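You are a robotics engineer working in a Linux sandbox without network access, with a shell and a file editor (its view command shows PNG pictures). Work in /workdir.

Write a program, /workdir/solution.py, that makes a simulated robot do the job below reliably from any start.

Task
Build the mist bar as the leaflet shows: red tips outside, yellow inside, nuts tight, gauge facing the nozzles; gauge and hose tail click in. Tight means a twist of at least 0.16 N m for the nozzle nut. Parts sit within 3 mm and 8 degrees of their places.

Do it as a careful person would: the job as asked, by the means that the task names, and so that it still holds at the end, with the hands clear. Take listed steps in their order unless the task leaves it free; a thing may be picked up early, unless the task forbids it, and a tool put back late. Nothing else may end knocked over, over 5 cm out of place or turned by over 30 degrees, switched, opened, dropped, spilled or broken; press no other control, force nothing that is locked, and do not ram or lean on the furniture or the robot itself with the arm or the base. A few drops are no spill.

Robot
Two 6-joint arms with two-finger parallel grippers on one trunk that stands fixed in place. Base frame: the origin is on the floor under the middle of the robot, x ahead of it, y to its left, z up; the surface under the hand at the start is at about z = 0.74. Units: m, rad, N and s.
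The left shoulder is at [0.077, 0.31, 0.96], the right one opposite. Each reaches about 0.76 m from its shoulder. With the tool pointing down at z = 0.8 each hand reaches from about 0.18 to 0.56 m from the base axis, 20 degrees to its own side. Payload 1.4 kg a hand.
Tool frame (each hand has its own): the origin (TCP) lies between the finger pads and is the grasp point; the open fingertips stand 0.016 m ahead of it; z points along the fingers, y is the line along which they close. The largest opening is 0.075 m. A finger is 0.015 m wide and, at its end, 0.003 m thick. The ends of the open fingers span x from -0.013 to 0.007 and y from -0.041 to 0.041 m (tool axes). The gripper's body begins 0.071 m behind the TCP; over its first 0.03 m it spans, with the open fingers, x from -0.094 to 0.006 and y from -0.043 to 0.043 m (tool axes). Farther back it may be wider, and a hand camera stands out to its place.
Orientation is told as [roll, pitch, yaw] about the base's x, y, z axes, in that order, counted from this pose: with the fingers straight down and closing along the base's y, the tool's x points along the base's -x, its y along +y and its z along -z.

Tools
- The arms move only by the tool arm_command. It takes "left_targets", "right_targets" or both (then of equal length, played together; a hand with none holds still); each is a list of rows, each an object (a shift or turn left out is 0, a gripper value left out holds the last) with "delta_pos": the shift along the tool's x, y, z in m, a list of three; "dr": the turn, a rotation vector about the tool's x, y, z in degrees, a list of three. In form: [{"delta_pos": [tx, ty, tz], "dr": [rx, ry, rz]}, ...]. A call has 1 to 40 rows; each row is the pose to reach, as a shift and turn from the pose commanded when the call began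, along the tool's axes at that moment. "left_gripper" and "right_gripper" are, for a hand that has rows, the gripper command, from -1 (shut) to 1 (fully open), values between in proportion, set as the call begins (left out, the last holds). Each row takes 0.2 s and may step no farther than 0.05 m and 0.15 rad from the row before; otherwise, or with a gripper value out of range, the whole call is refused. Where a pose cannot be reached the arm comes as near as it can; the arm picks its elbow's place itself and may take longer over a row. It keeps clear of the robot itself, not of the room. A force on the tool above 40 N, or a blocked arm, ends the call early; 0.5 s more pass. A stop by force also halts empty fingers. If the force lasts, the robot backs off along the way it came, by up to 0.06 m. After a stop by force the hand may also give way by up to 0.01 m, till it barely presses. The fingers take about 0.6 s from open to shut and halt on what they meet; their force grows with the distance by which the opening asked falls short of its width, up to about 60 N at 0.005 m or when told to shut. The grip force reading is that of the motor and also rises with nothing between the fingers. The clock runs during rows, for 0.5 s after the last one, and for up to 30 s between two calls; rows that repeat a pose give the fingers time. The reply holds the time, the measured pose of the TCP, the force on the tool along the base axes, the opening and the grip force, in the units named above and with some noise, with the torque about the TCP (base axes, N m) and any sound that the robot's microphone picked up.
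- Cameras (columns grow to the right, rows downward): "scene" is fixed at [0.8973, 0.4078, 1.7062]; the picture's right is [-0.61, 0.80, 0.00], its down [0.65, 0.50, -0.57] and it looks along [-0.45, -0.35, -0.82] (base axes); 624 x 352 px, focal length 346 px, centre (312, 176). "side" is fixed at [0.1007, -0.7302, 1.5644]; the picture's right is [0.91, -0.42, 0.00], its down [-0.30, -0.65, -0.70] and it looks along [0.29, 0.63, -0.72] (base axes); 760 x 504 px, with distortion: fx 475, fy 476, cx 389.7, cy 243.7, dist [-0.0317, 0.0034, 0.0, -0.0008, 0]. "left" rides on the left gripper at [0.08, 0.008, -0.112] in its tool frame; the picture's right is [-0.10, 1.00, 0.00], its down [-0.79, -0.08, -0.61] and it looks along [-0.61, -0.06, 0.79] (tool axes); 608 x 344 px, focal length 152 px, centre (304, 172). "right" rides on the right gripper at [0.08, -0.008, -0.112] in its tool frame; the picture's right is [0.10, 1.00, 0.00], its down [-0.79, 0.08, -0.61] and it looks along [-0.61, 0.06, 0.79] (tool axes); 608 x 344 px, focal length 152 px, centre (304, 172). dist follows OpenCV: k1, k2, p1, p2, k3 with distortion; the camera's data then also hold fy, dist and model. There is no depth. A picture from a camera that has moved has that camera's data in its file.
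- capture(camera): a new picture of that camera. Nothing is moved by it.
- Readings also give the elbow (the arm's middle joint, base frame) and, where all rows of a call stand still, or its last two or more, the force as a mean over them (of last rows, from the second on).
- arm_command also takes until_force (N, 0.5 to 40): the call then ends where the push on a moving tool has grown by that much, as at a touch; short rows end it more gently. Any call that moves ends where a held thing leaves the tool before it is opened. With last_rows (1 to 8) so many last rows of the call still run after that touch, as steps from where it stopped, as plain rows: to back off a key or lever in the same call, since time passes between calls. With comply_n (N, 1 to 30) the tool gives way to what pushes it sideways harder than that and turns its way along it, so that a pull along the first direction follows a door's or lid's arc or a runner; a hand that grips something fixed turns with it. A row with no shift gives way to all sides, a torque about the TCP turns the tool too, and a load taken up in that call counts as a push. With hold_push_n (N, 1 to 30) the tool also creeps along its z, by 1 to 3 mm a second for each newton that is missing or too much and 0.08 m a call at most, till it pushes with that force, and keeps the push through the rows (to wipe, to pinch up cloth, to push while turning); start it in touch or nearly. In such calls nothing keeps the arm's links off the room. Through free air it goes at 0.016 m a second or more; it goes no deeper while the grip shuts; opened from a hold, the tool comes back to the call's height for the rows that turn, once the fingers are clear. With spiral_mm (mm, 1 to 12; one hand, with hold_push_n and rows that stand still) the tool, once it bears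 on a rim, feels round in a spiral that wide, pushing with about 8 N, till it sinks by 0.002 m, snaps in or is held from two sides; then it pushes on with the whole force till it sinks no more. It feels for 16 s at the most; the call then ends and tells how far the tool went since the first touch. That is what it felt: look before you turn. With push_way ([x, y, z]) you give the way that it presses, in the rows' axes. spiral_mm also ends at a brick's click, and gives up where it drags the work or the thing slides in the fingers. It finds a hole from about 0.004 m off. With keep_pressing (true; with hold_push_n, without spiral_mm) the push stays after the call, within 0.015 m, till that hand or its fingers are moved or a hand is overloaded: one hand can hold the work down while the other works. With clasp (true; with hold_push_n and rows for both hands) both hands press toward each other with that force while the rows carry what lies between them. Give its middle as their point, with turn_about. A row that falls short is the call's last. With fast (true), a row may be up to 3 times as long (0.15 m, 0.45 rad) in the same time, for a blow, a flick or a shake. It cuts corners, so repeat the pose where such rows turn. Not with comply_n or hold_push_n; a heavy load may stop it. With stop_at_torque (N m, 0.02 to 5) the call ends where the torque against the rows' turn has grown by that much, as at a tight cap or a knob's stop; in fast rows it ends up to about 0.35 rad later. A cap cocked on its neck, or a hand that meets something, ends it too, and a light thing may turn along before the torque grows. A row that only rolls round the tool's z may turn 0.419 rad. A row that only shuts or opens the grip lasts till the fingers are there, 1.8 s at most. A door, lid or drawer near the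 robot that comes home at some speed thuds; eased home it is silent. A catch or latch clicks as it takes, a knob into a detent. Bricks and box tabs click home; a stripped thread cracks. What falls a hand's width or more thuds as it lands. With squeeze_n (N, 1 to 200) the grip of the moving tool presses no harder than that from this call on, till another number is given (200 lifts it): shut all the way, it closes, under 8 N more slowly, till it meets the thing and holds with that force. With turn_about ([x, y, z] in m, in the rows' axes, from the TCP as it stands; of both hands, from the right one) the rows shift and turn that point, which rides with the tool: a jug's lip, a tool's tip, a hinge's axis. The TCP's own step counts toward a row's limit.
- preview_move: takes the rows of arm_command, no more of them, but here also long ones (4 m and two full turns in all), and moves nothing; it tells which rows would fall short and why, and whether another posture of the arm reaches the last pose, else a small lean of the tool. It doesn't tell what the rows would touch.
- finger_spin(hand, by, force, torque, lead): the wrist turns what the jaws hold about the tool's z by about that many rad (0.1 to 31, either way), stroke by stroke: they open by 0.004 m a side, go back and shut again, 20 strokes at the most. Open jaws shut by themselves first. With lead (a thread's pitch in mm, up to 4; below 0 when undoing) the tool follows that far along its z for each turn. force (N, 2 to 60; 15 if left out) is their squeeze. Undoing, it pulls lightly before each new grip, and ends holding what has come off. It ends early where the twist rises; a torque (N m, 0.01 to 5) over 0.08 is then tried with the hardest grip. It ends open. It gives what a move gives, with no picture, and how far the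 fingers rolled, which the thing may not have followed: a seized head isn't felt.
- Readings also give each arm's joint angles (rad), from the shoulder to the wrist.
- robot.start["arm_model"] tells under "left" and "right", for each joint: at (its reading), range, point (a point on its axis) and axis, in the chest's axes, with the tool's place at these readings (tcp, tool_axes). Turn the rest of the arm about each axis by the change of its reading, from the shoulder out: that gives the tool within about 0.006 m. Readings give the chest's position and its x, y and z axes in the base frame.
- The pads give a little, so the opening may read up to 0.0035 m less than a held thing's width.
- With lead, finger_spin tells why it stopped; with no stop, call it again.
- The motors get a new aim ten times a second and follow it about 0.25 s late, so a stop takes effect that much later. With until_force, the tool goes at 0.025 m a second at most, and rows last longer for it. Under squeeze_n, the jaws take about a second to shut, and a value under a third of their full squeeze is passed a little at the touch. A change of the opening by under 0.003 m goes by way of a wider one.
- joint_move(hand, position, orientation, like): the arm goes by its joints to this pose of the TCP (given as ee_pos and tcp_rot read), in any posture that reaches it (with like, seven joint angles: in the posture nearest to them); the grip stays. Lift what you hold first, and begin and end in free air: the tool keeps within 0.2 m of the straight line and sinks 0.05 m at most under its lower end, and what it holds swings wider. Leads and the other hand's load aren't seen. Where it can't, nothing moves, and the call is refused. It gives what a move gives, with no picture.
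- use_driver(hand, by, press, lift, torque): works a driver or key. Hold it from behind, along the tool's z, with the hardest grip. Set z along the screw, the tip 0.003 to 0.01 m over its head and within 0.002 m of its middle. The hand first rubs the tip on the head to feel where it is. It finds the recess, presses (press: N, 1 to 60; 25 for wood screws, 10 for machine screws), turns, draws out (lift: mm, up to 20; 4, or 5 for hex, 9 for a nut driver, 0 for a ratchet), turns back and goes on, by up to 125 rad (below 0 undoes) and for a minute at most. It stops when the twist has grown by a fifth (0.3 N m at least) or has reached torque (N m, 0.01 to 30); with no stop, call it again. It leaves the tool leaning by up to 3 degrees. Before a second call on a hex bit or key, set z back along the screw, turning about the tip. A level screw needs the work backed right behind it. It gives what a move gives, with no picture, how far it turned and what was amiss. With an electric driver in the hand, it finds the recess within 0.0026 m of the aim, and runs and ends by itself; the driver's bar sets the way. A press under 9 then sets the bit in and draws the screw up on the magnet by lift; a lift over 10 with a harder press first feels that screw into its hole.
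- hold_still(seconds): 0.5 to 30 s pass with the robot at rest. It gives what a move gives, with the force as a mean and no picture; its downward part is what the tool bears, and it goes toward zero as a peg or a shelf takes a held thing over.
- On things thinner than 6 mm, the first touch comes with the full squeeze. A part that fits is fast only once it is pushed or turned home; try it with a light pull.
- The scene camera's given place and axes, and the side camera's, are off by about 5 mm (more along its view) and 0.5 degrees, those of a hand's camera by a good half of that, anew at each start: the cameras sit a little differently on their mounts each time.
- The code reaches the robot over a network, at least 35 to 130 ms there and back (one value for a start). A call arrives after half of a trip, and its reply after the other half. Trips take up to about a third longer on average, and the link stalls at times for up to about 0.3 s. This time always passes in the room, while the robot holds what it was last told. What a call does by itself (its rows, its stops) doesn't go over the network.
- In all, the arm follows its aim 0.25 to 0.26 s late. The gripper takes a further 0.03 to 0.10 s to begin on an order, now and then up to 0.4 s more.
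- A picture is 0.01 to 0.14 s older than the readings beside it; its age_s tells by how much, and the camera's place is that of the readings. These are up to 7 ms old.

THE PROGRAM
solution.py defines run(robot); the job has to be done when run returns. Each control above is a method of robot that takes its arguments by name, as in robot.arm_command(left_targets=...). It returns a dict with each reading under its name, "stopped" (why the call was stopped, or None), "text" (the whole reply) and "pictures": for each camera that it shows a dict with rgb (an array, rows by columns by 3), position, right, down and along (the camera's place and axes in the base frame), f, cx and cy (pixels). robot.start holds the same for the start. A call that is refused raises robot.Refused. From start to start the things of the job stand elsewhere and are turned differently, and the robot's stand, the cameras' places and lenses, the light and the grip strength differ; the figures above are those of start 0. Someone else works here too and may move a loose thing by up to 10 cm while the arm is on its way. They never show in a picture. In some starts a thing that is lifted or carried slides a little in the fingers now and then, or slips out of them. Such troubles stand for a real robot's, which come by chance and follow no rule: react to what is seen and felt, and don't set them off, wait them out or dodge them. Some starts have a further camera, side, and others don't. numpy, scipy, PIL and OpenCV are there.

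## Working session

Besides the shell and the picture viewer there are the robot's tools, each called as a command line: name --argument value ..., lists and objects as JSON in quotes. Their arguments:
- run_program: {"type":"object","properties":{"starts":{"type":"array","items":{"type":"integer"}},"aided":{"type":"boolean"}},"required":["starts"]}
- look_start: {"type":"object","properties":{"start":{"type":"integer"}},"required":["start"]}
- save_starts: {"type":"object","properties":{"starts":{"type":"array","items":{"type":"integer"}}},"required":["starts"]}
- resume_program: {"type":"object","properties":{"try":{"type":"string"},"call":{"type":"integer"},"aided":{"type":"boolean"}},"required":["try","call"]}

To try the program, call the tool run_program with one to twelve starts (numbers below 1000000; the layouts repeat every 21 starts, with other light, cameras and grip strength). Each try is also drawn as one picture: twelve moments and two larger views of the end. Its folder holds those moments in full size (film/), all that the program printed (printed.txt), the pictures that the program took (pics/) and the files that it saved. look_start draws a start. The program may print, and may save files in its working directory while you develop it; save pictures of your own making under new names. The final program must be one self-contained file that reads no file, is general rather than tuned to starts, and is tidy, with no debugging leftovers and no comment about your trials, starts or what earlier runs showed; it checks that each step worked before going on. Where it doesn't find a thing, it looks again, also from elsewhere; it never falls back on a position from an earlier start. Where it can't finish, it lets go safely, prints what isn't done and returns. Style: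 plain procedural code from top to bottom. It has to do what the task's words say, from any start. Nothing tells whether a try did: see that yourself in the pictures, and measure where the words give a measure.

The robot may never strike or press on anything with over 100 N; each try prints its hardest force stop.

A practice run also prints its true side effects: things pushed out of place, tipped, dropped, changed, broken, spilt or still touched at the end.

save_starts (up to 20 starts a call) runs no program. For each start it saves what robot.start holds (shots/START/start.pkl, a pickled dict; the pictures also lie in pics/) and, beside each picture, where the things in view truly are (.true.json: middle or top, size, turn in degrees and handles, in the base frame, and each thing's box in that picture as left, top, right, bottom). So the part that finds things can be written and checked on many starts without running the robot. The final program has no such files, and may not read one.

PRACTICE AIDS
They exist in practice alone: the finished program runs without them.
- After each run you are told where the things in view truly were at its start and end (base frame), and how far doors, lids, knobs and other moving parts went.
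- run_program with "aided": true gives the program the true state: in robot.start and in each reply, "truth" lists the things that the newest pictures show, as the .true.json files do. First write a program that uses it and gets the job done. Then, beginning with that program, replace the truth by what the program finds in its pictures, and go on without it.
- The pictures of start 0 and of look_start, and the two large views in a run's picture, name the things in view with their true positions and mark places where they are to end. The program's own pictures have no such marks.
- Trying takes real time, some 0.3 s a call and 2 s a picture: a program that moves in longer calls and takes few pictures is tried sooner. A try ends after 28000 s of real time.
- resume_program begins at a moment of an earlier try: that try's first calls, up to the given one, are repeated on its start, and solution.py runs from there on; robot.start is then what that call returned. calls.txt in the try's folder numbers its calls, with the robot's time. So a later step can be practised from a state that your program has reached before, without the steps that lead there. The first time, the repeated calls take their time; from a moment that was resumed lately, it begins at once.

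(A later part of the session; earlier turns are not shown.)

run_program --starts '[92,60,79,43,44,46,48,53,56,57]' --aided true

```text
start 92: the program ran to its end; ended at 2190 s after 1060 calls; force stops 0; side effects: none; picture: runs/030_start92/film.png
truly, at the start (base frame, m): mist bar manifold middle [0.495, 0.048, 0.775], turned -138.0 degrees; nozzle strainer middle [0.788, 0.465, 0.755], turned -109.0 degrees; red spray tip middle [0.773, 0.237, 0.757], turned 114.0 degrees; nozzle strainer middle [0.511, 0.227, 0.755], turned -99.0 degrees; yellow spray tip middle [0.748, 0.132, 0.757], turned -118.0 degrees; nozzle strainer middle [0.761, 0.402, 0.763], turned 78.0 degrees; yellow spray tip middle [0.581, 0.183, 0.749], turned 71.0 degrees; nozzle strainer middle [0.546, -0.068, 0.755], turned 106.0 degrees; red spray tip middle [0.723, 0.372, 0.757], turned -50.0 degrees; nozzle nut middle [0.503, -0.112, 0.751], turned 170.0 degrees; nozzle nut middle [0.229, -0.16, 0.759], turned 54.0 degrees; nozzle nut middle [0.348, 0.138, 0.751], turned 22.0 degrees; nozzle nut middle [0.364, -0.087, 0.759], turned 47.0 degrees; pressure gauge middle [0.795, 0.178, 0.787], turned 120.0 degrees; hose tail middle [0.451, 0.168, 0.768], turned -90.0 degrees; white fittings board middle [0.286, -0.165, 0.749], turned -133.0 degrees
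truly, at the end (base frame, m): mist bar manifold middle [0.494, 0.048, 0.775], turned -137.0 degrees; nozzle strainer middle [0.543, 0.122, 0.804], turned -96.0 degrees; red spray tip middle [0.415, 0.004, 0.824], turned 59.0 degrees; nozzle strainer middle [0.458, 0.044, 0.804], turned -125.0 degrees; yellow spray tip middle [0.458, 0.044, 0.824], turned -152.0 degrees; nozzle strainer middle [0.501, 0.083, 0.804], turned 31.0 degrees; yellow spray tip middle [0.501, 0.083, 0.824], turned 88.0 degrees; nozzle strainer middle [0.415, 0.004, 0.804], turned 111.0 degrees; red spray tip middle [0.543, 0.122, 0.824], turned -65.0 degrees; nozzle nut middle [0.458, 0.044, 0.814], turned 118.0 degrees; nozzle nut middle [0.416, 0.005, 0.814], turned -4.0 degrees; nozzle nut middle [0.544, 0.122, 0.814], turned 49.0 degrees; nozzle nut middle [0.501, 0.083, 0.814], turned 69.0 degrees; pressure gauge middle [0.568, 0.053, 0.826], turned -137.0 degrees; hose tail middle [0.483, -0.026, 0.814], turned -93.0 degrees; white fittings board middle [0.286, -0.165, 0.749], turned -133.0 degrees
fitted 14
sim 2190 s, real 2403 s, cpu 225 s, 270 views, 267 MB

start 60: the program ran to its end; ended at 2150 s after 1009 calls; force stops 0; side effects: none; picture: runs/030_start60/film.png
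truly, at the start (base frame, m): mist bar manifold middle [0.528, 0.125, 0.775], turned 89.0 degrees; nozzle strainer middle [0.405, 0.196, 0.755], turned -95.0 degrees; red spray tip middle [0.617, 0.352, 0.747], turned 107.0 degrees; nozzle strainer middle [0.634, 0.542, 0.755], turned 49.0 degrees; yellow spray tip middle [0.291, 0.533, 0.749], turned 51.0 degrees; nozzle strainer middle [0.492, 0.397, 0.763], turned 134.0 degrees; yellow spray tip middle [0.642, 0.399, 0.749], turned 32.0 degrees; nozzle strainer middle [0.403, 0.248, 0.755], turned 78.0 degrees; red spray tip middle [0.499, 0.637, 0.749], turned -86.0 degrees; nozzle nut middle [0.295, -0.164, 0.751], turned -169.0 degrees; nozzle nut middle [0.328, 0.074, 0.751], turned -1.0 degrees; nozzle nut middle [0.568, -0.093, 0.759], turned 98.0 degrees; nozzle nut middle [0.469, -0.29, 0.759], turned 149.0 degrees; pressure gauge middle [0.344, 0.309, 0.787], turned -77.0 degrees; hose tail middle [0.331, 0.189, 0.768], turned 10.0 degrees; white parts board middle [0.457, 0.435, 0.75], turned -90.0 degrees
truly, at the end (base frame, m): mist bar manifold middle [0.527, 0.125, 0.775], turned 89.0 degrees; nozzle strainer middle [0.546, 0.038, 0.804], turned -117.0 degrees; red spray tip middle [0.546, 0.038, 0.824], turned -4.0 degrees; nozzle strainer middle [0.548, 0.153, 0.804], turned 11.0 degrees; yellow spray tip middle [0.548, 0.153, 0.824], turned -9.0 degrees; nozzle strainer middle [0.547, 0.096, 0.804], turned 93.0 degrees; yellow spray tip middle [0.547, 0.096, 0.824], turned -10.0 degrees; nozzle strainer middle [0.549, 0.211, 0.804], turned -149.0 degrees; red spray tip middle [0.549, 0.212, 0.824], turned -136.0 degrees; nozzle nut middle [0.547, 0.095, 0.814], turned -138.0 degrees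; nozzle nut middle [0.549, 0.211, 0.814], turned -10.0 degrees; nozzle nut middle [0.548, 0.153, 0.814], turned 125.0 degrees; nozzle nut middle [0.546, 0.037, 0.814], turned 160.0 degrees; pressure gauge middle [0.479, 0.067, 0.826], turned 89.0 degrees; hose tail middle [0.481, 0.183, 0.814], turned 18.0 degrees; white parts board middle [0.457, 0.435, 0.75], turned -90.0 degrees
fitted 14
sim 2149 s, real 2313 s, cpu 270 s, 245 views, 260 MB

start 79: the program ran to its end; ended at 2529 s after 1279 calls; force stops 0; side effects: none; picture: runs/030_start79/film.png
truly, at the start (base frame, m): mist bar manifold middle [0.519, -0.106, 0.775], turned 89.0 degrees; nozzle strainer middle [0.694, 0.221, 0.755], turned 18.0 degrees; red spray tip middle [0.399, 0.17, 0.757], turned 103.0 degrees; nozzle strainer middle [0.611, 0.245, 0.763], turned 138.0 degrees; yellow spray tip middle [0.757, 0.126, 0.749], turned 23.0 degrees; nozzle strainer middle [0.35, -0.119, 0.755], turned 175.0 degrees; yellow spray tip middle [0.337, 0.198, 0.749], turned -76.0 degrees; nozzle strainer middle [0.744, 0.18, 0.755], turned -74.0 degrees; red spray tip middle [0.534, 0.111, 0.757], turned 30.0 degrees; nozzle nut middle [0.539, -0.313, 0.759], turned 92.0 degrees; nozzle nut middle [0.418, -0.244, 0.755], turned -176.0 degrees; nozzle nut middle [0.414, -0.548, 0.751], turned 137.0 degrees; nozzle nut middle [0.49, -0.303, 0.759], turned -165.0 degrees; pressure gauge middle [0.599, 0.065, 0.787], turned 128.0 degrees; hose tail middle [0.34, -0.322, 0.768], turned 147.0 degrees; white fittings board middle [0.522, -0.387, 0.749], turned -91.0 degrees
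truly, at the end (base frame, m): mist bar manifold middle [0.532, -0.082, 0.775], turned 82.0 degrees; nozzle strainer middle [0.557, -0.056, 0.804], turned -21.0 degrees; red spray tip middle [0.564, 0.001, 0.824], turned 72.0 degrees; nozzle strainer middle [0.564, 0.001, 0.804], turned 108.0 degrees; yellow spray tip middle [0.549, -0.113, 0.824], turned -28.0 degrees; yellow spray tip middle [0.557, -0.056, 0.824], turned -69.0 degrees; nozzle strainer middle [0.548, -0.114, 0.803], turned -130.0 degrees; red spray tip middle [0.541, -0.171, 0.824], turned -7.0 degrees; nozzle nut middle [0.549, -0.114, 0.814], turned -16.0 degrees; nozzle nut middle [0.564, 0.001, 0.815], turned -120.0 degrees; nozzle nut middle [0.541, -0.171, 0.814], turned -175.0 degrees; nozzle nut middle [0.557, -0.056, 0.814], turned 161.0 degrees; pressure gauge middle [0.478, -0.134, 0.826], turned 83.0 degrees; hose tail middle [0.493, -0.019, 0.814], turned -168.0 degrees; white fittings board middle [0.522, -0.387, 0.749], turned -91.0 degrees; white parts board middle [0.507, 0.185, 0.75], turned -90.0 degrees
fitted 14
sim 2529 s, real 2676 s, cpu 259 s, 316 views, 265 MB

start 43: the program ran to its end; ended at 1825 s after 946 calls; force stops 0; side effects: none; picture: runs/030_start43/film.png
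truly, at the start (base frame, m): mist bar manifold middle [0.534, 0.052, 0.775], turned -93.0 degrees; nozzle strainer middle [0.395, 0.543, 0.755], turned -61.0 degrees; red spray tip middle [0.445, 0.417, 0.757], turned -7.0 degrees; nozzle strainer middle [0.578, 0.26, 0.763], turned 131.0 degrees; yellow spray tip middle [0.402, 0.451, 0.757], turned 14.0 degrees; nozzle strainer middle [0.523, 0.243, 0.763], turned -77.0 degrees; yellow spray tip middle [0.389, 0.34, 0.757], turned -7.0 degrees; nozzle strainer middle [0.492, 0.433, 0.763], turned -41.0 degrees; red spray tip middle [0.727, 0.132, 0.749], turned 2.0 degrees; nozzle nut middle [0.454, -0.225, 0.759], turned -9.0 degrees; nozzle nut middle [0.383, -0.211, 0.751], turned 9.0 degrees; nozzle nut middle [0.703, -0.246, 0.759], turned 134.0 degrees; nozzle nut middle [0.441, -0.428, 0.751], turned 46.0 degrees; pressure gauge middle [0.654, 0.421, 0.787], turned -16.0 degrees; hose tail middle [0.404, -0.112, 0.768], turned -42.0 degrees; white parts board middle [0.522, 0.358, 0.75], turned -93.0 degrees
truly, at the end (base frame, m): mist bar manifold middle [0.533, 0.053, 0.775], turned -93.0 degrees; nozzle strainer middle [0.516, 0.14, 0.804], turned -117.0 degrees; red spray tip middle [0.516, 0.14, 0.824], turned -84.0 degrees; nozzle strainer middle [0.51, 0.025, 0.803], turned 97.0 degrees; yellow spray tip middle [0.513, 0.082, 0.824], turned -40.0 degrees; nozzle strainer middle [0.507, -0.033, 0.804], turned -102.0 degrees; yellow spray tip middle [0.51, 0.025, 0.824], turned -47.0 degrees; nozzle strainer middle [0.513, 0.082, 0.804], turned -80.0 degrees; red spray tip middle [0.507, -0.033, 0.824], turned -21.0 degrees; nozzle nut middle [0.513, 0.083, 0.814], turned 38.0 degrees; nozzle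 nut middle [0.516, 0.14, 0.814], turned 20.0 degrees; nozzle nut middle [0.51, 0.025, 0.814], turned 113.0 degrees; nozzle nut middle [0.507, -0.033, 0.814], turned 94.0 degrees; pressure gauge middle [0.583, 0.108, 0.826], turned -92.0 degrees; hose tail middle [0.577, -0.008, 0.814], turned -45.0 degrees; white parts board middle [0.522, 0.358, 0.75], turned -93.0 degrees
fitted 14
sim 1825 s, real 2031 s, cpu 182 s, 219 views, 261 MB

start 44: the program ran to its end; ended at 2506 s after 1212 calls; force stops 0; side effects: none; picture: runs/030_start44/film.png
truly, at the start (base frame, m): mist bar manifold middle [0.521, -0.004, 0.775], turned -87.0 degrees; nozzle strainer middle [0.486, 0.501, 0.755], turned 70.0 degrees; red spray tip middle [0.361, 0.078, 0.749], turned 45.0 degrees; nozzle strainer middle [0.443, 0.374, 0.763], turned -23.0 degrees; yellow spray tip middle [0.486, 0.274, 0.757], turned -136.0 degrees; nozzle strainer middle [0.535, 0.176, 0.763], turned 97.0 degrees; yellow spray tip middle [0.35, 0.002, 0.749], turned 39.0 degrees; nozzle strainer middle [0.342, 0.227, 0.747], turned -87.0 degrees; red spray tip middle [0.388, 0.158, 0.757], turned 3.0 degrees; nozzle nut middle [0.498, -0.368, 0.759], turned 119.0 degrees; nozzle nut middle [0.35, -0.08, 0.751], turned -146.0 degrees; nozzle nut middle [0.547, -0.168, 0.759], turned -31.0 degrees; nozzle nut middle [0.644, -0.189, 0.759], turned -129.0 degrees; pressure gauge middle [0.565, 0.401, 0.787], turned 103.0 degrees; hose tail middle [0.629, -0.249, 0.776], turned 22.0 degrees; white parts board middle [0.489, 0.283, 0.75], turned -84.0 degrees
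truly, at the end (base frame, m): mist bar manifold middle [0.52, -0.005, 0.775], turned -87.0 degrees; red spray tip middle [0.504, -0.092, 0.824], turned 33.0 degrees; yellow spray tip middle [0.498, 0.023, 0.824], turned -140.0 degrees; yellow spray tip middle [0.501, -0.034, 0.824], turned 59.0 degrees; red spray tip middle [0.495, 0.081, 0.824], turned 6.0 degrees; nozzle nut middle [0.504, -0.093, 0.814], turned 152.0 degrees; nozzle nut middle [0.494, 0.081, 0.814], turned 173.0 degrees; nozzle nut middle [0.497, 0.023, 0.814], turned -26.0 degrees; nozzle nut middle [0.501, -0.035, 0.814], turned -107.0 degrees; pressure gauge middle [0.685, 0.321, 0.751], turned -22.0 degrees; hose tail middle [0.57, -0.06, 0.814], turned 34.0 degrees; white parts board middle [0.489, 0.283, 0.75], turned -84.0 degrees; white fittings board middle [0.518, -0.295, 0.749], turned -88.0 degrees; mist bar leaflet middle [0.822, 0.025, 0.873], turned -86.0 degrees
TIMEOUT
fitted 13
sim 2506 s, real 2553 s, cpu 393 s, 337 views, 327 MB

start 46: the program ran to its end; ended at 1927 s after 971 calls; force stops 0; side effects: none; picture: runs/030_start46/film.png
truly, at the start (base frame, m): mist bar manifold middle [0.593, -0.021, 0.775], turned -95.0 degrees; nozzle strainer middle [0.679, 0.257, 0.763], turned -94.0 degrees; red spray tip middle [0.397, 0.269, 0.749], turned 147.0 degrees; nozzle strainer middle [0.402, 0.368, 0.755], turned 119.0 degrees; yellow spray tip middle [0.41, 0.028, 0.749], turned 149.0 degrees; nozzle strainer middle [0.392, -0.119, 0.755], turned 91.0 degrees; yellow spray tip middle [0.37, 0.21, 0.749], turned -159.0 degrees; nozzle strainer middle [0.591, 0.169, 0.763], turned -19.0 degrees; red spray tip middle [0.651, 0.352, 0.757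], turned -128.0 degrees; nozzle nut middle [0.462, -0.098, 0.751], turned 111.0 degrees; nozzle nut middle [0.49, -0.389, 0.759], turned 76.0 degrees; nozzle nut middle [0.441, -0.49, 0.751], turned -116.0 degrees; nozzle nut middle [0.575, -0.354, 0.759], turned -37.0 degrees; pressure gauge middle [0.474, -0.046, 0.779], turned 7.0 degrees; hose tail middle [0.674, -0.274, 0.776], turned 114.0 degrees; white fittings board middle [0.557, -0.295, 0.749], turned -90.0 degrees
truly, at the end (base frame, m): mist bar manifold middle [0.584, -0.017, 0.775], turned -98.0 degrees; nozzle strainer middle [0.567, 0.015, 0.804], turned -119.0 degrees; red spray tip middle [0.551, -0.1, 0.824], turned 85.0 degrees; nozzle strainer middle [0.576, 0.072, 0.804], turned 81.0 degrees; yellow spray tip middle [0.559, -0.043, 0.824], turned 155.0 degrees; yellow spray tip middle [0.568, 0.015, 0.824], turned 180.0 degrees; nozzle strainer middle [0.559, -0.043, 0.804], turned -43.0 degrees; red spray tip middle [0.576, 0.072, 0.824], turned -166.0 degrees; nozzle nut middle [0.576, 0.072, 0.814], turned 34.0 degrees; nozzle nut middle [0.559, -0.042, 0.814], turned 104.0 degrees; nozzle nut middle [0.551, -0.1, 0.814], turned -64.0 degrees; nozzle nut middle [0.567, 0.015, 0.814], turned 19.0 degrees; pressure gauge middle [0.639, 0.034, 0.826], turned -99.0 degrees; hose tail middle [0.622, -0.081, 0.814], turned 129.0 degrees; white fittings board middle [0.557, -0.295, 0.749], turned -90.0 degrees; white parts board middle [0.573, 0.276, 0.75], turned -93.0 degrees
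fitted 14
sim 1927 s, real 2109 s, cpu 199 s, 214 views, 261 MB

start 48: the program ran to its end; ended at 1723 s after 852 calls; force stops 0; side effects: none; picture: runs/030_start48/film.png
truly, at the start (base frame, m): mist bar manifold middle [0.518, -0.011, 0.775], turned -88.0 degrees; nozzle strainer middle [0.55, 0.323, 0.763], turned 134.0 degrees; red spray tip middle [0.598, 0.249, 0.757], turned -72.0 degrees; nozzle strainer middle [0.5, 0.279, 0.763], turned -93.0 degrees; yellow spray tip middle [0.498, 0.503, 0.749], turned 12.0 degrees; nozzle strainer middle [0.529, 0.141, 0.755], turned 29.0 degrees; yellow spray tip middle [0.687, -0.039, 0.749], turned 3.0 degrees; nozzle strainer middle [0.336, -0.093, 0.755], turned -70.0 degrees; red spray tip middle [0.379, 0.094, 0.749], turned 166.0 degrees; nozzle nut middle [0.493, -0.263, 0.759], turned -51.0 degrees; nozzle nut middle [0.407, -0.042, 0.751], turned 63.0 degrees; nozzle nut middle [0.547, -0.223, 0.759], turned -21.0 degrees; nozzle nut middle [0.584, -0.299, 0.759], turned -145.0 degrees; pressure gauge middle [0.632, 0.344, 0.787], turned -67.0 degrees; hose tail middle [0.396, -0.182, 0.776], turned 5.0 degrees; white fittings board middle [0.522, -0.284, 0.749], turned -91.0 degrees
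truly, at the end (base frame, m): mist bar manifold middle [0.518, -0.012, 0.775], turned -88.0 degrees; nozzle strainer middle [0.494, 0.073, 0.804], turned 107.0 degrees; red spray tip middle [0.494, 0.073, 0.824], turned -99.0 degrees; nozzle strainer middle [0.496, 0.016, 0.804], turned -129.0 degrees; yellow spray tip middle [0.496, 0.016, 0.824], turned -38.0 degrees; nozzle strainer middle [0.499, -0.042, 0.804], turned 31.0 degrees; yellow spray tip middle [0.499, -0.042, 0.824], turned -25.0 degrees; nozzle strainer middle [0.501, -0.1, 0.804], turned -53.0 degrees; red spray tip middle [0.501, -0.1, 0.824], turned 154.0 degrees; nozzle nut middle [0.498, -0.042, 0.814], turned -2.0 degrees; nozzle nut middle [0.494, 0.074, 0.814], turned 80.0 degrees; nozzle nut middle [0.496, 0.016, 0.814], turned -27.0 degrees; nozzle nut middle [0.501, -0.1, 0.814], turned -115.0 degrees; pressure gauge middle [0.563, 0.048, 0.826], turned -88.0 degrees; hose tail middle [0.568, -0.068, 0.814], turned 7.0 degrees; white parts board middle [0.513, 0.29, 0.75], turned -90.0 degrees
fitted 14
sim 1723 s, real 1926 s, cpu 190 s, 209 views, 261 MB

start 53: the program ran to its end; ended at 2029 s after 984 calls; force stops 0; side effects: none; picture: runs/030_start53/film.png
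truly, at the start (base frame, m): mist bar manifold middle [0.517, 0.195, 0.775], turned -90.0 degrees; nozzle strainer middle [0.65, 0.475, 0.763], turned -52.0 degrees; red spray tip middle [0.56, 0.497, 0.757], turned 10.0 degrees; nozzle strainer middle [0.33, 0.207, 0.755], turned 103.0 degrees; yellow spray tip middle [0.507, 0.397, 0.757], turned 5.0 degrees; nozzle strainer middle [0.438, 0.658, 0.755], turned 119.0 degrees; yellow spray tip middle [0.422, 0.252, 0.749], turned -8.0 degrees; nozzle strainer middle [0.372, 0.343, 0.747], turned -75.0 degrees; red spray tip middle [0.398, 0.155, 0.749], turned 112.0 degrees; nozzle nut middle [0.436, -0.213, 0.759], turned 131.0 degrees; nozzle nut middle [0.648, 0.239, 0.751], turned 158.0 degrees; nozzle nut middle [0.391, 0.197, 0.751], turned -1.0 degrees; nozzle nut middle [0.646, -0.115, 0.759], turned -7.0 degrees; pressure gauge middle [0.402, 0.573, 0.787], turned -95.0 degrees; hose tail middle [0.597, -0.095, 0.776], turned 52.0 degrees; white fittings board middle [0.525, -0.116, 0.749], turned -86.0 degrees
truly, at the end (base frame, m): mist bar manifold middle [0.516, 0.195, 0.775], turned -90.0 degrees; red spray tip middle [0.495, 0.282, 0.824], turned -15.0 degrees; yellow spray tip middle [0.495, 0.224, 0.824], turned -15.0 degrees; yellow spray tip middle [0.495, 0.166, 0.824], turned -24.0 degrees; red spray tip middle [0.494, 0.108, 0.824], turned 128.0 degrees; nozzle nut middle [0.495, 0.108, 0.814], turned -173.0 degrees; nozzle nut middle [0.495, 0.282, 0.814], turned 176.0 degrees; nozzle nut middle [0.495, 0.224, 0.814], turned 1.0 degrees; nozzle nut middle [0.495, 0.166, 0.814], turned 4.0 degrees; pressure gauge middle [0.563, 0.253, 0.826], turned -90.0 degrees; hose tail middle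 [0.563, 0.137, 0.814], turned 11.0 degrees; white parts board middle [0.52, 0.475, 0.75], turned -89.0 degrees
fitted 14
sim 2029 s, real 2207 s, cpu 268 s, 259 views, 315 MB

start 56: the program ran to its end; ended at 2351 s after 1072 calls; force stops 0; side effects: mistbar base is still touched; picture: runs/030_start56/film.png
truly, at the start (base frame, m): mist bar manifold middle [0.625, -0.002, 0.775], turned 101.0 degrees; nozzle strainer middle [0.616, 0.449, 0.755], turned 122.0 degrees; red spray tip middle [0.552, 0.235, 0.757], turned -147.0 degrees; nozzle strainer middle [0.489, -0.003, 0.755], turned 31.0 degrees; yellow spray tip middle [0.424, -0.066, 0.749], turned -169.0 degrees; nozzle strainer middle [0.395, 0.274, 0.755], turned 178.0 degrees; yellow spray tip middle [0.476, 0.332, 0.757], turned -88.0 degrees; nozzle strainer middle [0.627, 0.377, 0.763], turned -85.0 degrees; red spray tip middle [0.703, 0.158, 0.757], turned 141.0 degrees; nozzle nut middle [0.401, -0.402, 0.751], turned -179.0 degrees; nozzle nut middle [0.561, -0.35, 0.759], turned -88.0 degrees; nozzle nut middle [0.402, -0.355, 0.751], turned 74.0 degrees; nozzle nut middle [0.493, -0.09, 0.751], turned -63.0 degrees; pressure gauge middle [0.422, 0.449, 0.779], turned -44.0 degrees; hose tail middle [0.69, -0.25, 0.776], turned 20.0 degrees; white parts board middle [0.572, 0.279, 0.75], turned -89.0 degrees
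truly, at the end (base frame, m): mist bar manifold middle [0.624, -0.004, 0.775], turned 101.0 degrees; red spray tip middle [0.565, 0.082, 0.758], turned -103.0 degrees; yellow spray tip middle [0.649, -0.028, 0.824], turned -165.0 degrees; yellow spray tip middle [0.639, 0.029, 0.824], turned -86.0 degrees; red spray tip middle [0.661, -0.085, 0.824], turned 103.0 degrees; nozzle nut middle [0.661, -0.085, 0.814], turned -160.0 degrees; nozzle nut middle [0.639, 0.029, 0.814], turned -58.0 degrees; nozzle nut middle [0.65, -0.028, 0.814], turned 130.0 degrees; nozzle nut middle [0.628, 0.086, 0.819], turned -29.0 degrees; pressure gauge middle [0.422, 0.449, 0.779], turned -44.0 degrees; hose tail middle [0.69, -0.25, 0.776], turned 20.0 degrees; white parts board middle [0.572, 0.279, 0.75], turned -89.0 degrees; mist bar leaflet middle [0.877, 0.008, 0.873], turned -76.0 degrees; white fittings board middle [0.576, -0.31, 0.749], turned -92.0 degrees
TIMEOUT
fitted 10
sim 2351 s, real 2654 s, cpu 405 s, 293 views, 282 MB

start 57: the program ran to its end; ended at 1754 s after 862 calls; force stops 0; side effects: none; picture: runs/030_start57/film.png
truly, at the start (base frame, m): mist bar manifold middle [0.581, 0.016, 0.775], turned -88.0 degrees; nozzle strainer middle [0.594, 0.37, 0.763], turned -104.0 degrees; red spray tip middle [0.413, 0.319, 0.757], turned -157.0 degrees; nozzle strainer middle [0.418, 0.454, 0.755], turned -61.0 degrees; yellow spray tip middle [0.587, 0.286, 0.757], turned 8.0 degrees; nozzle strainer middle [0.424, 0.403, 0.763], turned 162.0 degrees; yellow spray tip middle [0.548, 0.316, 0.757], turned 139.0 degrees; nozzle strainer middle [0.696, 0.013, 0.755], turned -155.0 degrees; red spray tip middle [0.437, -0.01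, 0.749], turned 43.0 degrees; nozzle nut middle [0.467, -0.074, 0.751], turned -125.0 degrees; nozzle nut middle [0.389, -0.393, 0.751], turned 54.0 degrees; nozzle nut middle [0.501, -0.459, 0.751], turned -130.0 degrees; nozzle nut middle [0.438, -0.171, 0.759], turned -129.0 degrees; pressure gauge middle [0.641, 0.347, 0.787], turned -121.0 degrees; hose tail middle [0.598, -0.19, 0.776], turned -120.0 degrees; white parts board middle [0.539, 0.284, 0.75], turned -89.0 degrees
truly, at the end (base frame, m): mist bar manifold middle [0.58, 0.016, 0.775], turned -87.0 degrees; nozzle strainer middle [0.56, -0.014, 0.804], turned -119.0 degrees; red spray tip middle [0.555, 0.101, 0.824], turned -176.0 degrees; nozzle strainer middle [0.554, 0.101, 0.804], turned -89.0 degrees; yellow spray tip middle [0.56, -0.014, 0.824], turned -23.0 degrees; nozzle strainer middle [0.558, 0.044, 0.804], turned 120.0 degrees; yellow spray tip middle [0.558, 0.044, 0.824], turned 113.0 degrees; nozzle strainer middle [0.563, -0.072, 0.803], turned 177.0 degrees; red spray tip middle [0.563, -0.072, 0.824], turned 53.0 degrees; nozzle nut middle [0.555, 0.102, 0.814], turned -106.0 degrees; nozzle nut middle [0.56, -0.014, 0.814], turned 74.0 degrees; nozzle nut middle [0.563, -0.072, 0.814], turned -167.0 degrees; nozzle nut middle [0.557, 0.044, 0.814], turned -123.0 degrees; pressure gauge middle [0.624, 0.076, 0.826], turned -88.0 degrees; hose tail middle [0.63, -0.04, 0.814], turned -117.0 degrees; white parts board middle [0.539, 0.284, 0.75], turned -89.0 degrees
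fitted 14
sim 1754 s, real 1956 s, cpu 178 s, 205 views, 261 MB
```

```bash
cd /workdir; ls; ls runs 2>/dev/null | tail -20; wc -l src/*; cat tools/g
```

```text
dev
pics
runs
shots
solution.py
src
start0
tools
v
028_start40
028_start42
028_start45
028_start54
028_start58
029_start29
029_start33
029_start50
029_start71
029_start8
030_start43
030_start44
030_start46
030_start48
030_start53
030_start56
030_start57
030_start60
030_start79
030_start92
  150 src/a_base.py
   99 src/b_shapes.py
  177 src/c_see.py
  174 src/d_calib.py
  313 src/e_move.py
  217 src/f_survey.py
  305 src/g_plan.py
  352 src/h_hand.py
  183 src/y_run.py
   90 src/z_debug.py
 2060 total
#!/bin/bash
# g RUN t0 t1 pattern exclude
awk -v a=$2 -v b=$3 '$1>=a && $1<=b' /workdir/runs/$1/out.txt | grep -E "${4:-.}" | grep -v -E "${5:-zzzz}" | grep -v -E "${CAL:- cal }" | sed 's/  */ /g; s/\[ /[/g; s/ \]/]/g; s/ man \[.*//' | cut -c1-${W:-130}
```

```bash
cd /workdir; cat src/a_base.py src/b_shapes.py
```

```text
"""Builds the mist bar: strainers, red and yellow tips, nuts, hose tail, gauge.

The manifold serves as the calibration target for both arms and all cameras.
Every loose part is found by its colour, measured from close by, carried (by way
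of a free spot on the table if it must be turned or handed over) and felt into
its port.  Poses are 4 x 4 matrices; units are m, rad and N, shapes are in mm.
"""
import functools
import itertools
from types import SimpleNamespace as Record

import cv2
import numpy as np
from scipy.spatial.transform import Rotation


# ---------------------------------------------------------------- geometry

def norm(v):
    return np.linalg.norm(v, axis=-1)


def frame(p=(0, 0, 0), R=np.eye(3)):
    p = np.asarray(p, float)
    T = np.zeros(np.broadcast_shapes(p.shape[:-1], R.shape[:-2]) + (4, 4))
    T[..., :3, :3], T[..., :3, 3], T[..., 3, 3] = R, p, 1
    return T


def up(z):
    return frame(np.multiply.outer(z, [0, 0, 1]))


def turn(axis, angle):
    i, j = {"x": (1, 2), "y": (2, 0), "z": (0, 1)}[axis]
    T = np.zeros(np.shape(angle) + (4, 4)) + np.eye(4)
    T[..., i, i] = T[..., j, j] = np.cos(angle)
    T[..., j, i] = np.sin(angle)
    T[..., i, j] = -T[..., j, i]
    return T


def inv(T):
    R = np.swapaxes(T[..., :3, :3], -1, -2)
    return frame(-(R @ T[..., :3, 3:])[..., 0], R)


def apply(T, points):
    return np.asarray(points) @ T[:3, :3].T + T[:3, 3]


def apply_all(poses, points):
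    return points @ np.swapaxes(poses[..., :3, :3], -1, -2) + poses[..., None, :3, 3]


def shift(d):
    """Pose from a translation and a rotation vector."""
    return frame(d[..., :3], Rotation.from_rotvec(d[..., 3:]).as_matrix())


def unshift(T):
    return np.concatenate([T[..., :3, 3], Rotation.from_matrix(T[..., :3, :3]).as_rotvec()], -1)


def about(point, T):
    """The turn T, carried out about a point."""
    return frame(point) @ T @ frame(-np.asarray(point))


def lean(T):
    return np.arccos(np.clip(T[2, 2], -1, 1))


def spread(*sigmas):
    return np.diag(np.hstack(sigmas) ** 2)


def doubt_at(T, *sigmas):
    """Covariance of a body's pose, given along and about the axes of a frame T within it."""
    A = np.kron(np.eye(2), T[:3, :3])
    A[:3, 3:] = np.cross(T[:3, 3], T[:3, :3].T).T
    return A @ spread(*sigmas) @ A.T


# ---------------------------------------------------------------- the arms

HANDS = ("left", "right")
BASE = {"left": np.array([.06, .3, .96]), "right": np.array([.06, -.3, .96])}
UPPER, FORE, CRANK = .264, np.hypot(.245, .06), np.arctan2(.06, .245)
FLANGE = turn("y", np.pi / 2) @ frame([.044, 0, .1664])
LOW = np.array([-2.583, -1.535, CRANK + .2, -1.535, -1.535, -2.059])
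HIGH = np.array([2.583, 2.059, 3.054, 1.535, 1.535, 2.059])
STIFFNESS = np.array([80, 80, 80, 10, 10, 10.])
FRICTION = np.array([4, 14, 13, 12, 8, 6]) / 1e3    # how far a joint's reading trails its command
PLAY = np.array([5, 0, 0, 0, 0, 0]) / 1e3           # how far a link may lie below its reading
DOWN = np.diag([-1., 1, -1, 1])
PINCH = .011                                        # grasp point, ahead of the TCP


def forward(hand, q):
    return (frame(BASE[hand]) @ turn("z", q[..., 0]) @ frame([.02, 0, 0]) @ turn("y", q[..., 1])
            @ up(UPPER) @ turn("y", q[..., 2] - np.pi / 2) @ frame([.245, 0, .06])
            @ turn("y", q[..., 3]) @ frame([.074, 0, 0]) @ turn("z", -q[..., 4])
            @ turn("x", q[..., 5]) @ FLANGE)


def inverse(hand, T):
    """Joint angles for tool poses; beyond reach the elbow comes out under its limit."""
    wrist = T @ inv(FLANGE)
    p = wrist[..., :3, 3] - BASE[hand]
    swing = np.arctan2(p[..., 1], p[..., 0])
    M = turn("z", -swing) @ wrist
    pitch = np.arctan2(-M[..., 2, 0], M[..., 0, 0])
    r = norm(p[..., :2]) - .02 - .074 * np.cos(pitch)
    z = p[..., 2] + .074 * np.sin(pitch)
    c = (r * r + z * z - UPPER ** 2 - FORE ** 2) / (2 * UPPER * FORE)
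    bend = np.arccos(np.clip(c, -1, 1))
    shoulder = np.arctan2(r, z) - np.arctan2(FORE * np.sin(bend), UPPER + FORE * np.cos(bend))
    return np.stack([swing, shoulder, bend + CRANK, pitch - shoulder - bend - CRANK + np.pi / 2,
                     -np.arcsin(np.clip(M[..., 1, 0], -1, 1)),
                     np.arctan2(-M[..., 1, 2], M[..., 1, 1])], -1)


def limited(q):
    """Joint angles kept in range; an elbow that must bend more leaves the hand's direction alone."""
    extra = np.maximum(LOW[2] - q[..., 2:3], 0)
    return np.clip(q + extra * [0, -.489, 1, -.511, 0, 0], LOW, HIGH)


def jacobian(hand, q):
    """Motion of the tool, in its own axes, for each joint."""
    return unshift(inv(forward(hand, q)) @ forward(hand, q + 1e-6 * np.eye(6))).T * 1e6


def pinch(point, heading, tilt):
    """Tool pose with its grasp point at point, leaning by tilt toward heading."""
    return frame(point) @ turn("z", heading) @ turn("y", -tilt) @ DOWN @ up(-PINCH)


def bearing(hand, point):
    return np.arctan2(point[1] - BASE[hand][1], point[0] - BASE[hand][0])


def finger(side, gap):
    """Corners of a finger in the tool frame."""
    return np.array([(x, side * (gap / 2 + y), z)
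                     for back, thick, z in ((-.004, .003, .016), (-.094, .03, -.071))
                     for x in (back, .007) for y in (0, thick)])


# ---------------------------------------------------------------- shapes

def rod(radius, z0, z1, colour=None, x=0, y=0, bores=(0, 0)):
    return Record(T=frame(np.array([x, y, (z0 + z1) / 2]) / 1e3), round=True, colour=colour,
                  half=np.array([radius, radius, (z1 - z0) / 2]) / 1e3, bores=bores)


def block(x, y, half_x, half_y, z0, z1, colour=None):
    return Record(T=frame(np.array([x, y, (z0 + z1) / 2]) / 1e3), round=False, colour=colour,
                  half=np.array([half_x, half_y, (z1 - z0) / 2]) / 1e3, bores=None)


def placed(T, solids):
    return [Record(**{**vars(s), "T": T @ s.T}) for s in solids]


def corners(solids):
    square = np.array(list(itertools.product((-1, 1), repeat=3)))
    ring = np.array([(np.cos(a), np.sin(a), z) for a in np.arange(12) * np.pi / 6 for z in (-1, 1)])
    return np.vstack([apply(s.T, (ring if s.round else square) * s.half) for s in solids])


def distance(solid, points):
    """Signed distance of points from a solid."""
    p = np.abs(apply(inv(solid.T), points))
    if solid.round:
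        d = np.stack([np.hypot(p[..., 0], p[..., 1]), p[..., 2]], -1) - solid.half[1:]
    else:
        d = p - solid.half
    return norm(np.maximum(d, 0)) + np.minimum(d.max(-1), 0)


def entry(solids, eye, rays):
    """Where rays from eye enter each solid, in units of their length; inf where they miss."""
    T, h = np.array([s.T for s in solids]), np.array([s.half for s in solids])[..., None] - 2e-4
    R = np.swapaxes(T[:, :3, :3], 1, 2)
    o, d = R @ (eye - T[:, :3, 3])[..., None], R @ rays.T + 1e-12
    a, b = (-h - o) / d, (h - o) / d
    near, far = np.minimum(a, b).max(1), np.maximum(a, b).min(1)
    A, B, C = ((u * v)[:, :2].sum(1) for u, v in ((d, d), (d, o), (o, o)))
    radius = np.array([[s.half[0] - 2e-4 if s.round else 9] for s in solids])
    root = np.sqrt(np.maximum(B * B - A * (C - radius ** 2), 0))
    near, far = np.maximum(near, (-B - root) / A), np.minimum(far, (root - B) / A)
    return np.where(far > np.maximum(near, 0), near, np.inf)


TABLE = .74
NOZZLES = (-87, -29, 29, 87)
MANIFOLD = ([block(0, -21, 119, 17, 12, 44), block(0, 47, 80.6, 16, 12, 44),
             block(0, 13.5, 11.7, 17.5, 16, 39),
             block(-98, 0, 16, 67, 0, 10), block(98, 0, 16, 67, 0, 10),
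             rod(10.5, 44, 60, "yellow", -58, 47, (4.7, 0)),
             rod(12, 44, 55.7, None, 58, 47), rod(13, 55.7, 60, "blue", 58, 47, (6.6, 0))]
            + [rod(11.5, 44, 58.4, "yellow", x, -21) for x in NOZZLES]
            + [rod(9.5, 58.4, 70, None, x, -21, (6, 0)) for x in NOZZLES])
LEAFLET = placed(turn("x", np.radians(60)), [block(0, 150, 210, 150, 0, 3)])
BOARD = [block(0, 0, 128, 133, 0, 8)]
HOLDERS = ([rod(11.5, 8, 18, None, 0, 30, (6.5, 0))],
           [rod(9.5, 8, 21, None, 0, 85, (5, 0))]
           + [rod(11, 8, 18, None, x, -85, (6, 0)) for x in (-90, -30, 30, 90)]
           + [rod(9.5, 8, 12, None, x, -7, (4.5, 0)) for x in (-90, -30, 30, 90)])


def spray_tip(colour):
    return Record(body=[rod(4.1, .6, 4, colour), rod(8.5, 4, 6.5, colour), rod(5.25, 6.5, 17.9, colour)],
                  colour=colour, mark=.009, hold=.0173, width=.011, lying=103,
                  rims=[.004], berth=.006, rest=0, play=.001, weight=0)


# A part's origin is its foot.  mark: height of its coloured bulk; hold: height of the grasp;
# width: the opening at which it is held; lying: its lean in degrees when it lies; play: how far
# off it still enters its port; weight: in N.  Heights above its seat: rims, where a miss stops it;
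# rest, where it sits before it is screwed down.
KINDS = {
    "strainer": Record(body=[rod(5.5, 1, 22), rod(8.25, 22, 30.8, "green", bores=(4.8, 0))],
                       colour="green", mark=.0265, hold=.0265, width=.0165, lying=83,
                       rims=[.022], berth=.006, rest=0, play=.0012, weight=0),
    "red tip": spray_tip("red"),
    "yellow tip": spray_tip("yellow"),
    "nut": Record(body=[rod(14, 0, 22, "black", bores=(6.3, 10))],
                  colour="black", mark=.011, hold=.014, width=.028, lying=90,
                  rims=[.011, .019], berth=.014, rest=.005, play=.0015, weight=.05),
    "hose tail": Record(body=[rod(6.8, .7, 14), rod(12, 14, 30.7, "blue"), rod(5.4, 30.7, 56)],
                        colour="blue", mark=.023, hold=.026, width=.0225, lying=90,
                        rims=[.014], berth=.006, rest=0, play=.0012, weight=.2),
    "gauge": Record(body=[rod(4.5, 0, 14, "yellow"), block(0, 0, 7.8, 7.8, 14, 29.5, "yellow")]
                    + placed(up(.054) @ turn("x", np.pi / 2), [rod(25, -9.5, 9.5), rod(23, -11, 11)]),
                    colour="yellow", mark=.018, hold=.057, width=.0216, lying=90,
                    rims=[.014], berth=.006, rest=0, play=.001, weight=.7),
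}
ON_RIM = 68                                         # the lean of a gauge that lies on its rim

# The leaflet's steps in their order: a kind of part and its seat on the manifold.
STEPS = [(kind, frame(np.array([x, y, z]) / 1e3)) for kind, xs, y, z in (
    ("strainer", NOZZLES, -21, 48), ("red tip", (-87, 87), -21, 75),
    ("yellow tip", (-29, 29), -21, 75), ("nut", NOZZLES, -21, 63),
    ("hose tail", (58,), 47, 46), ("gauge", (-58,), 47, 46)) for x in xs]
```

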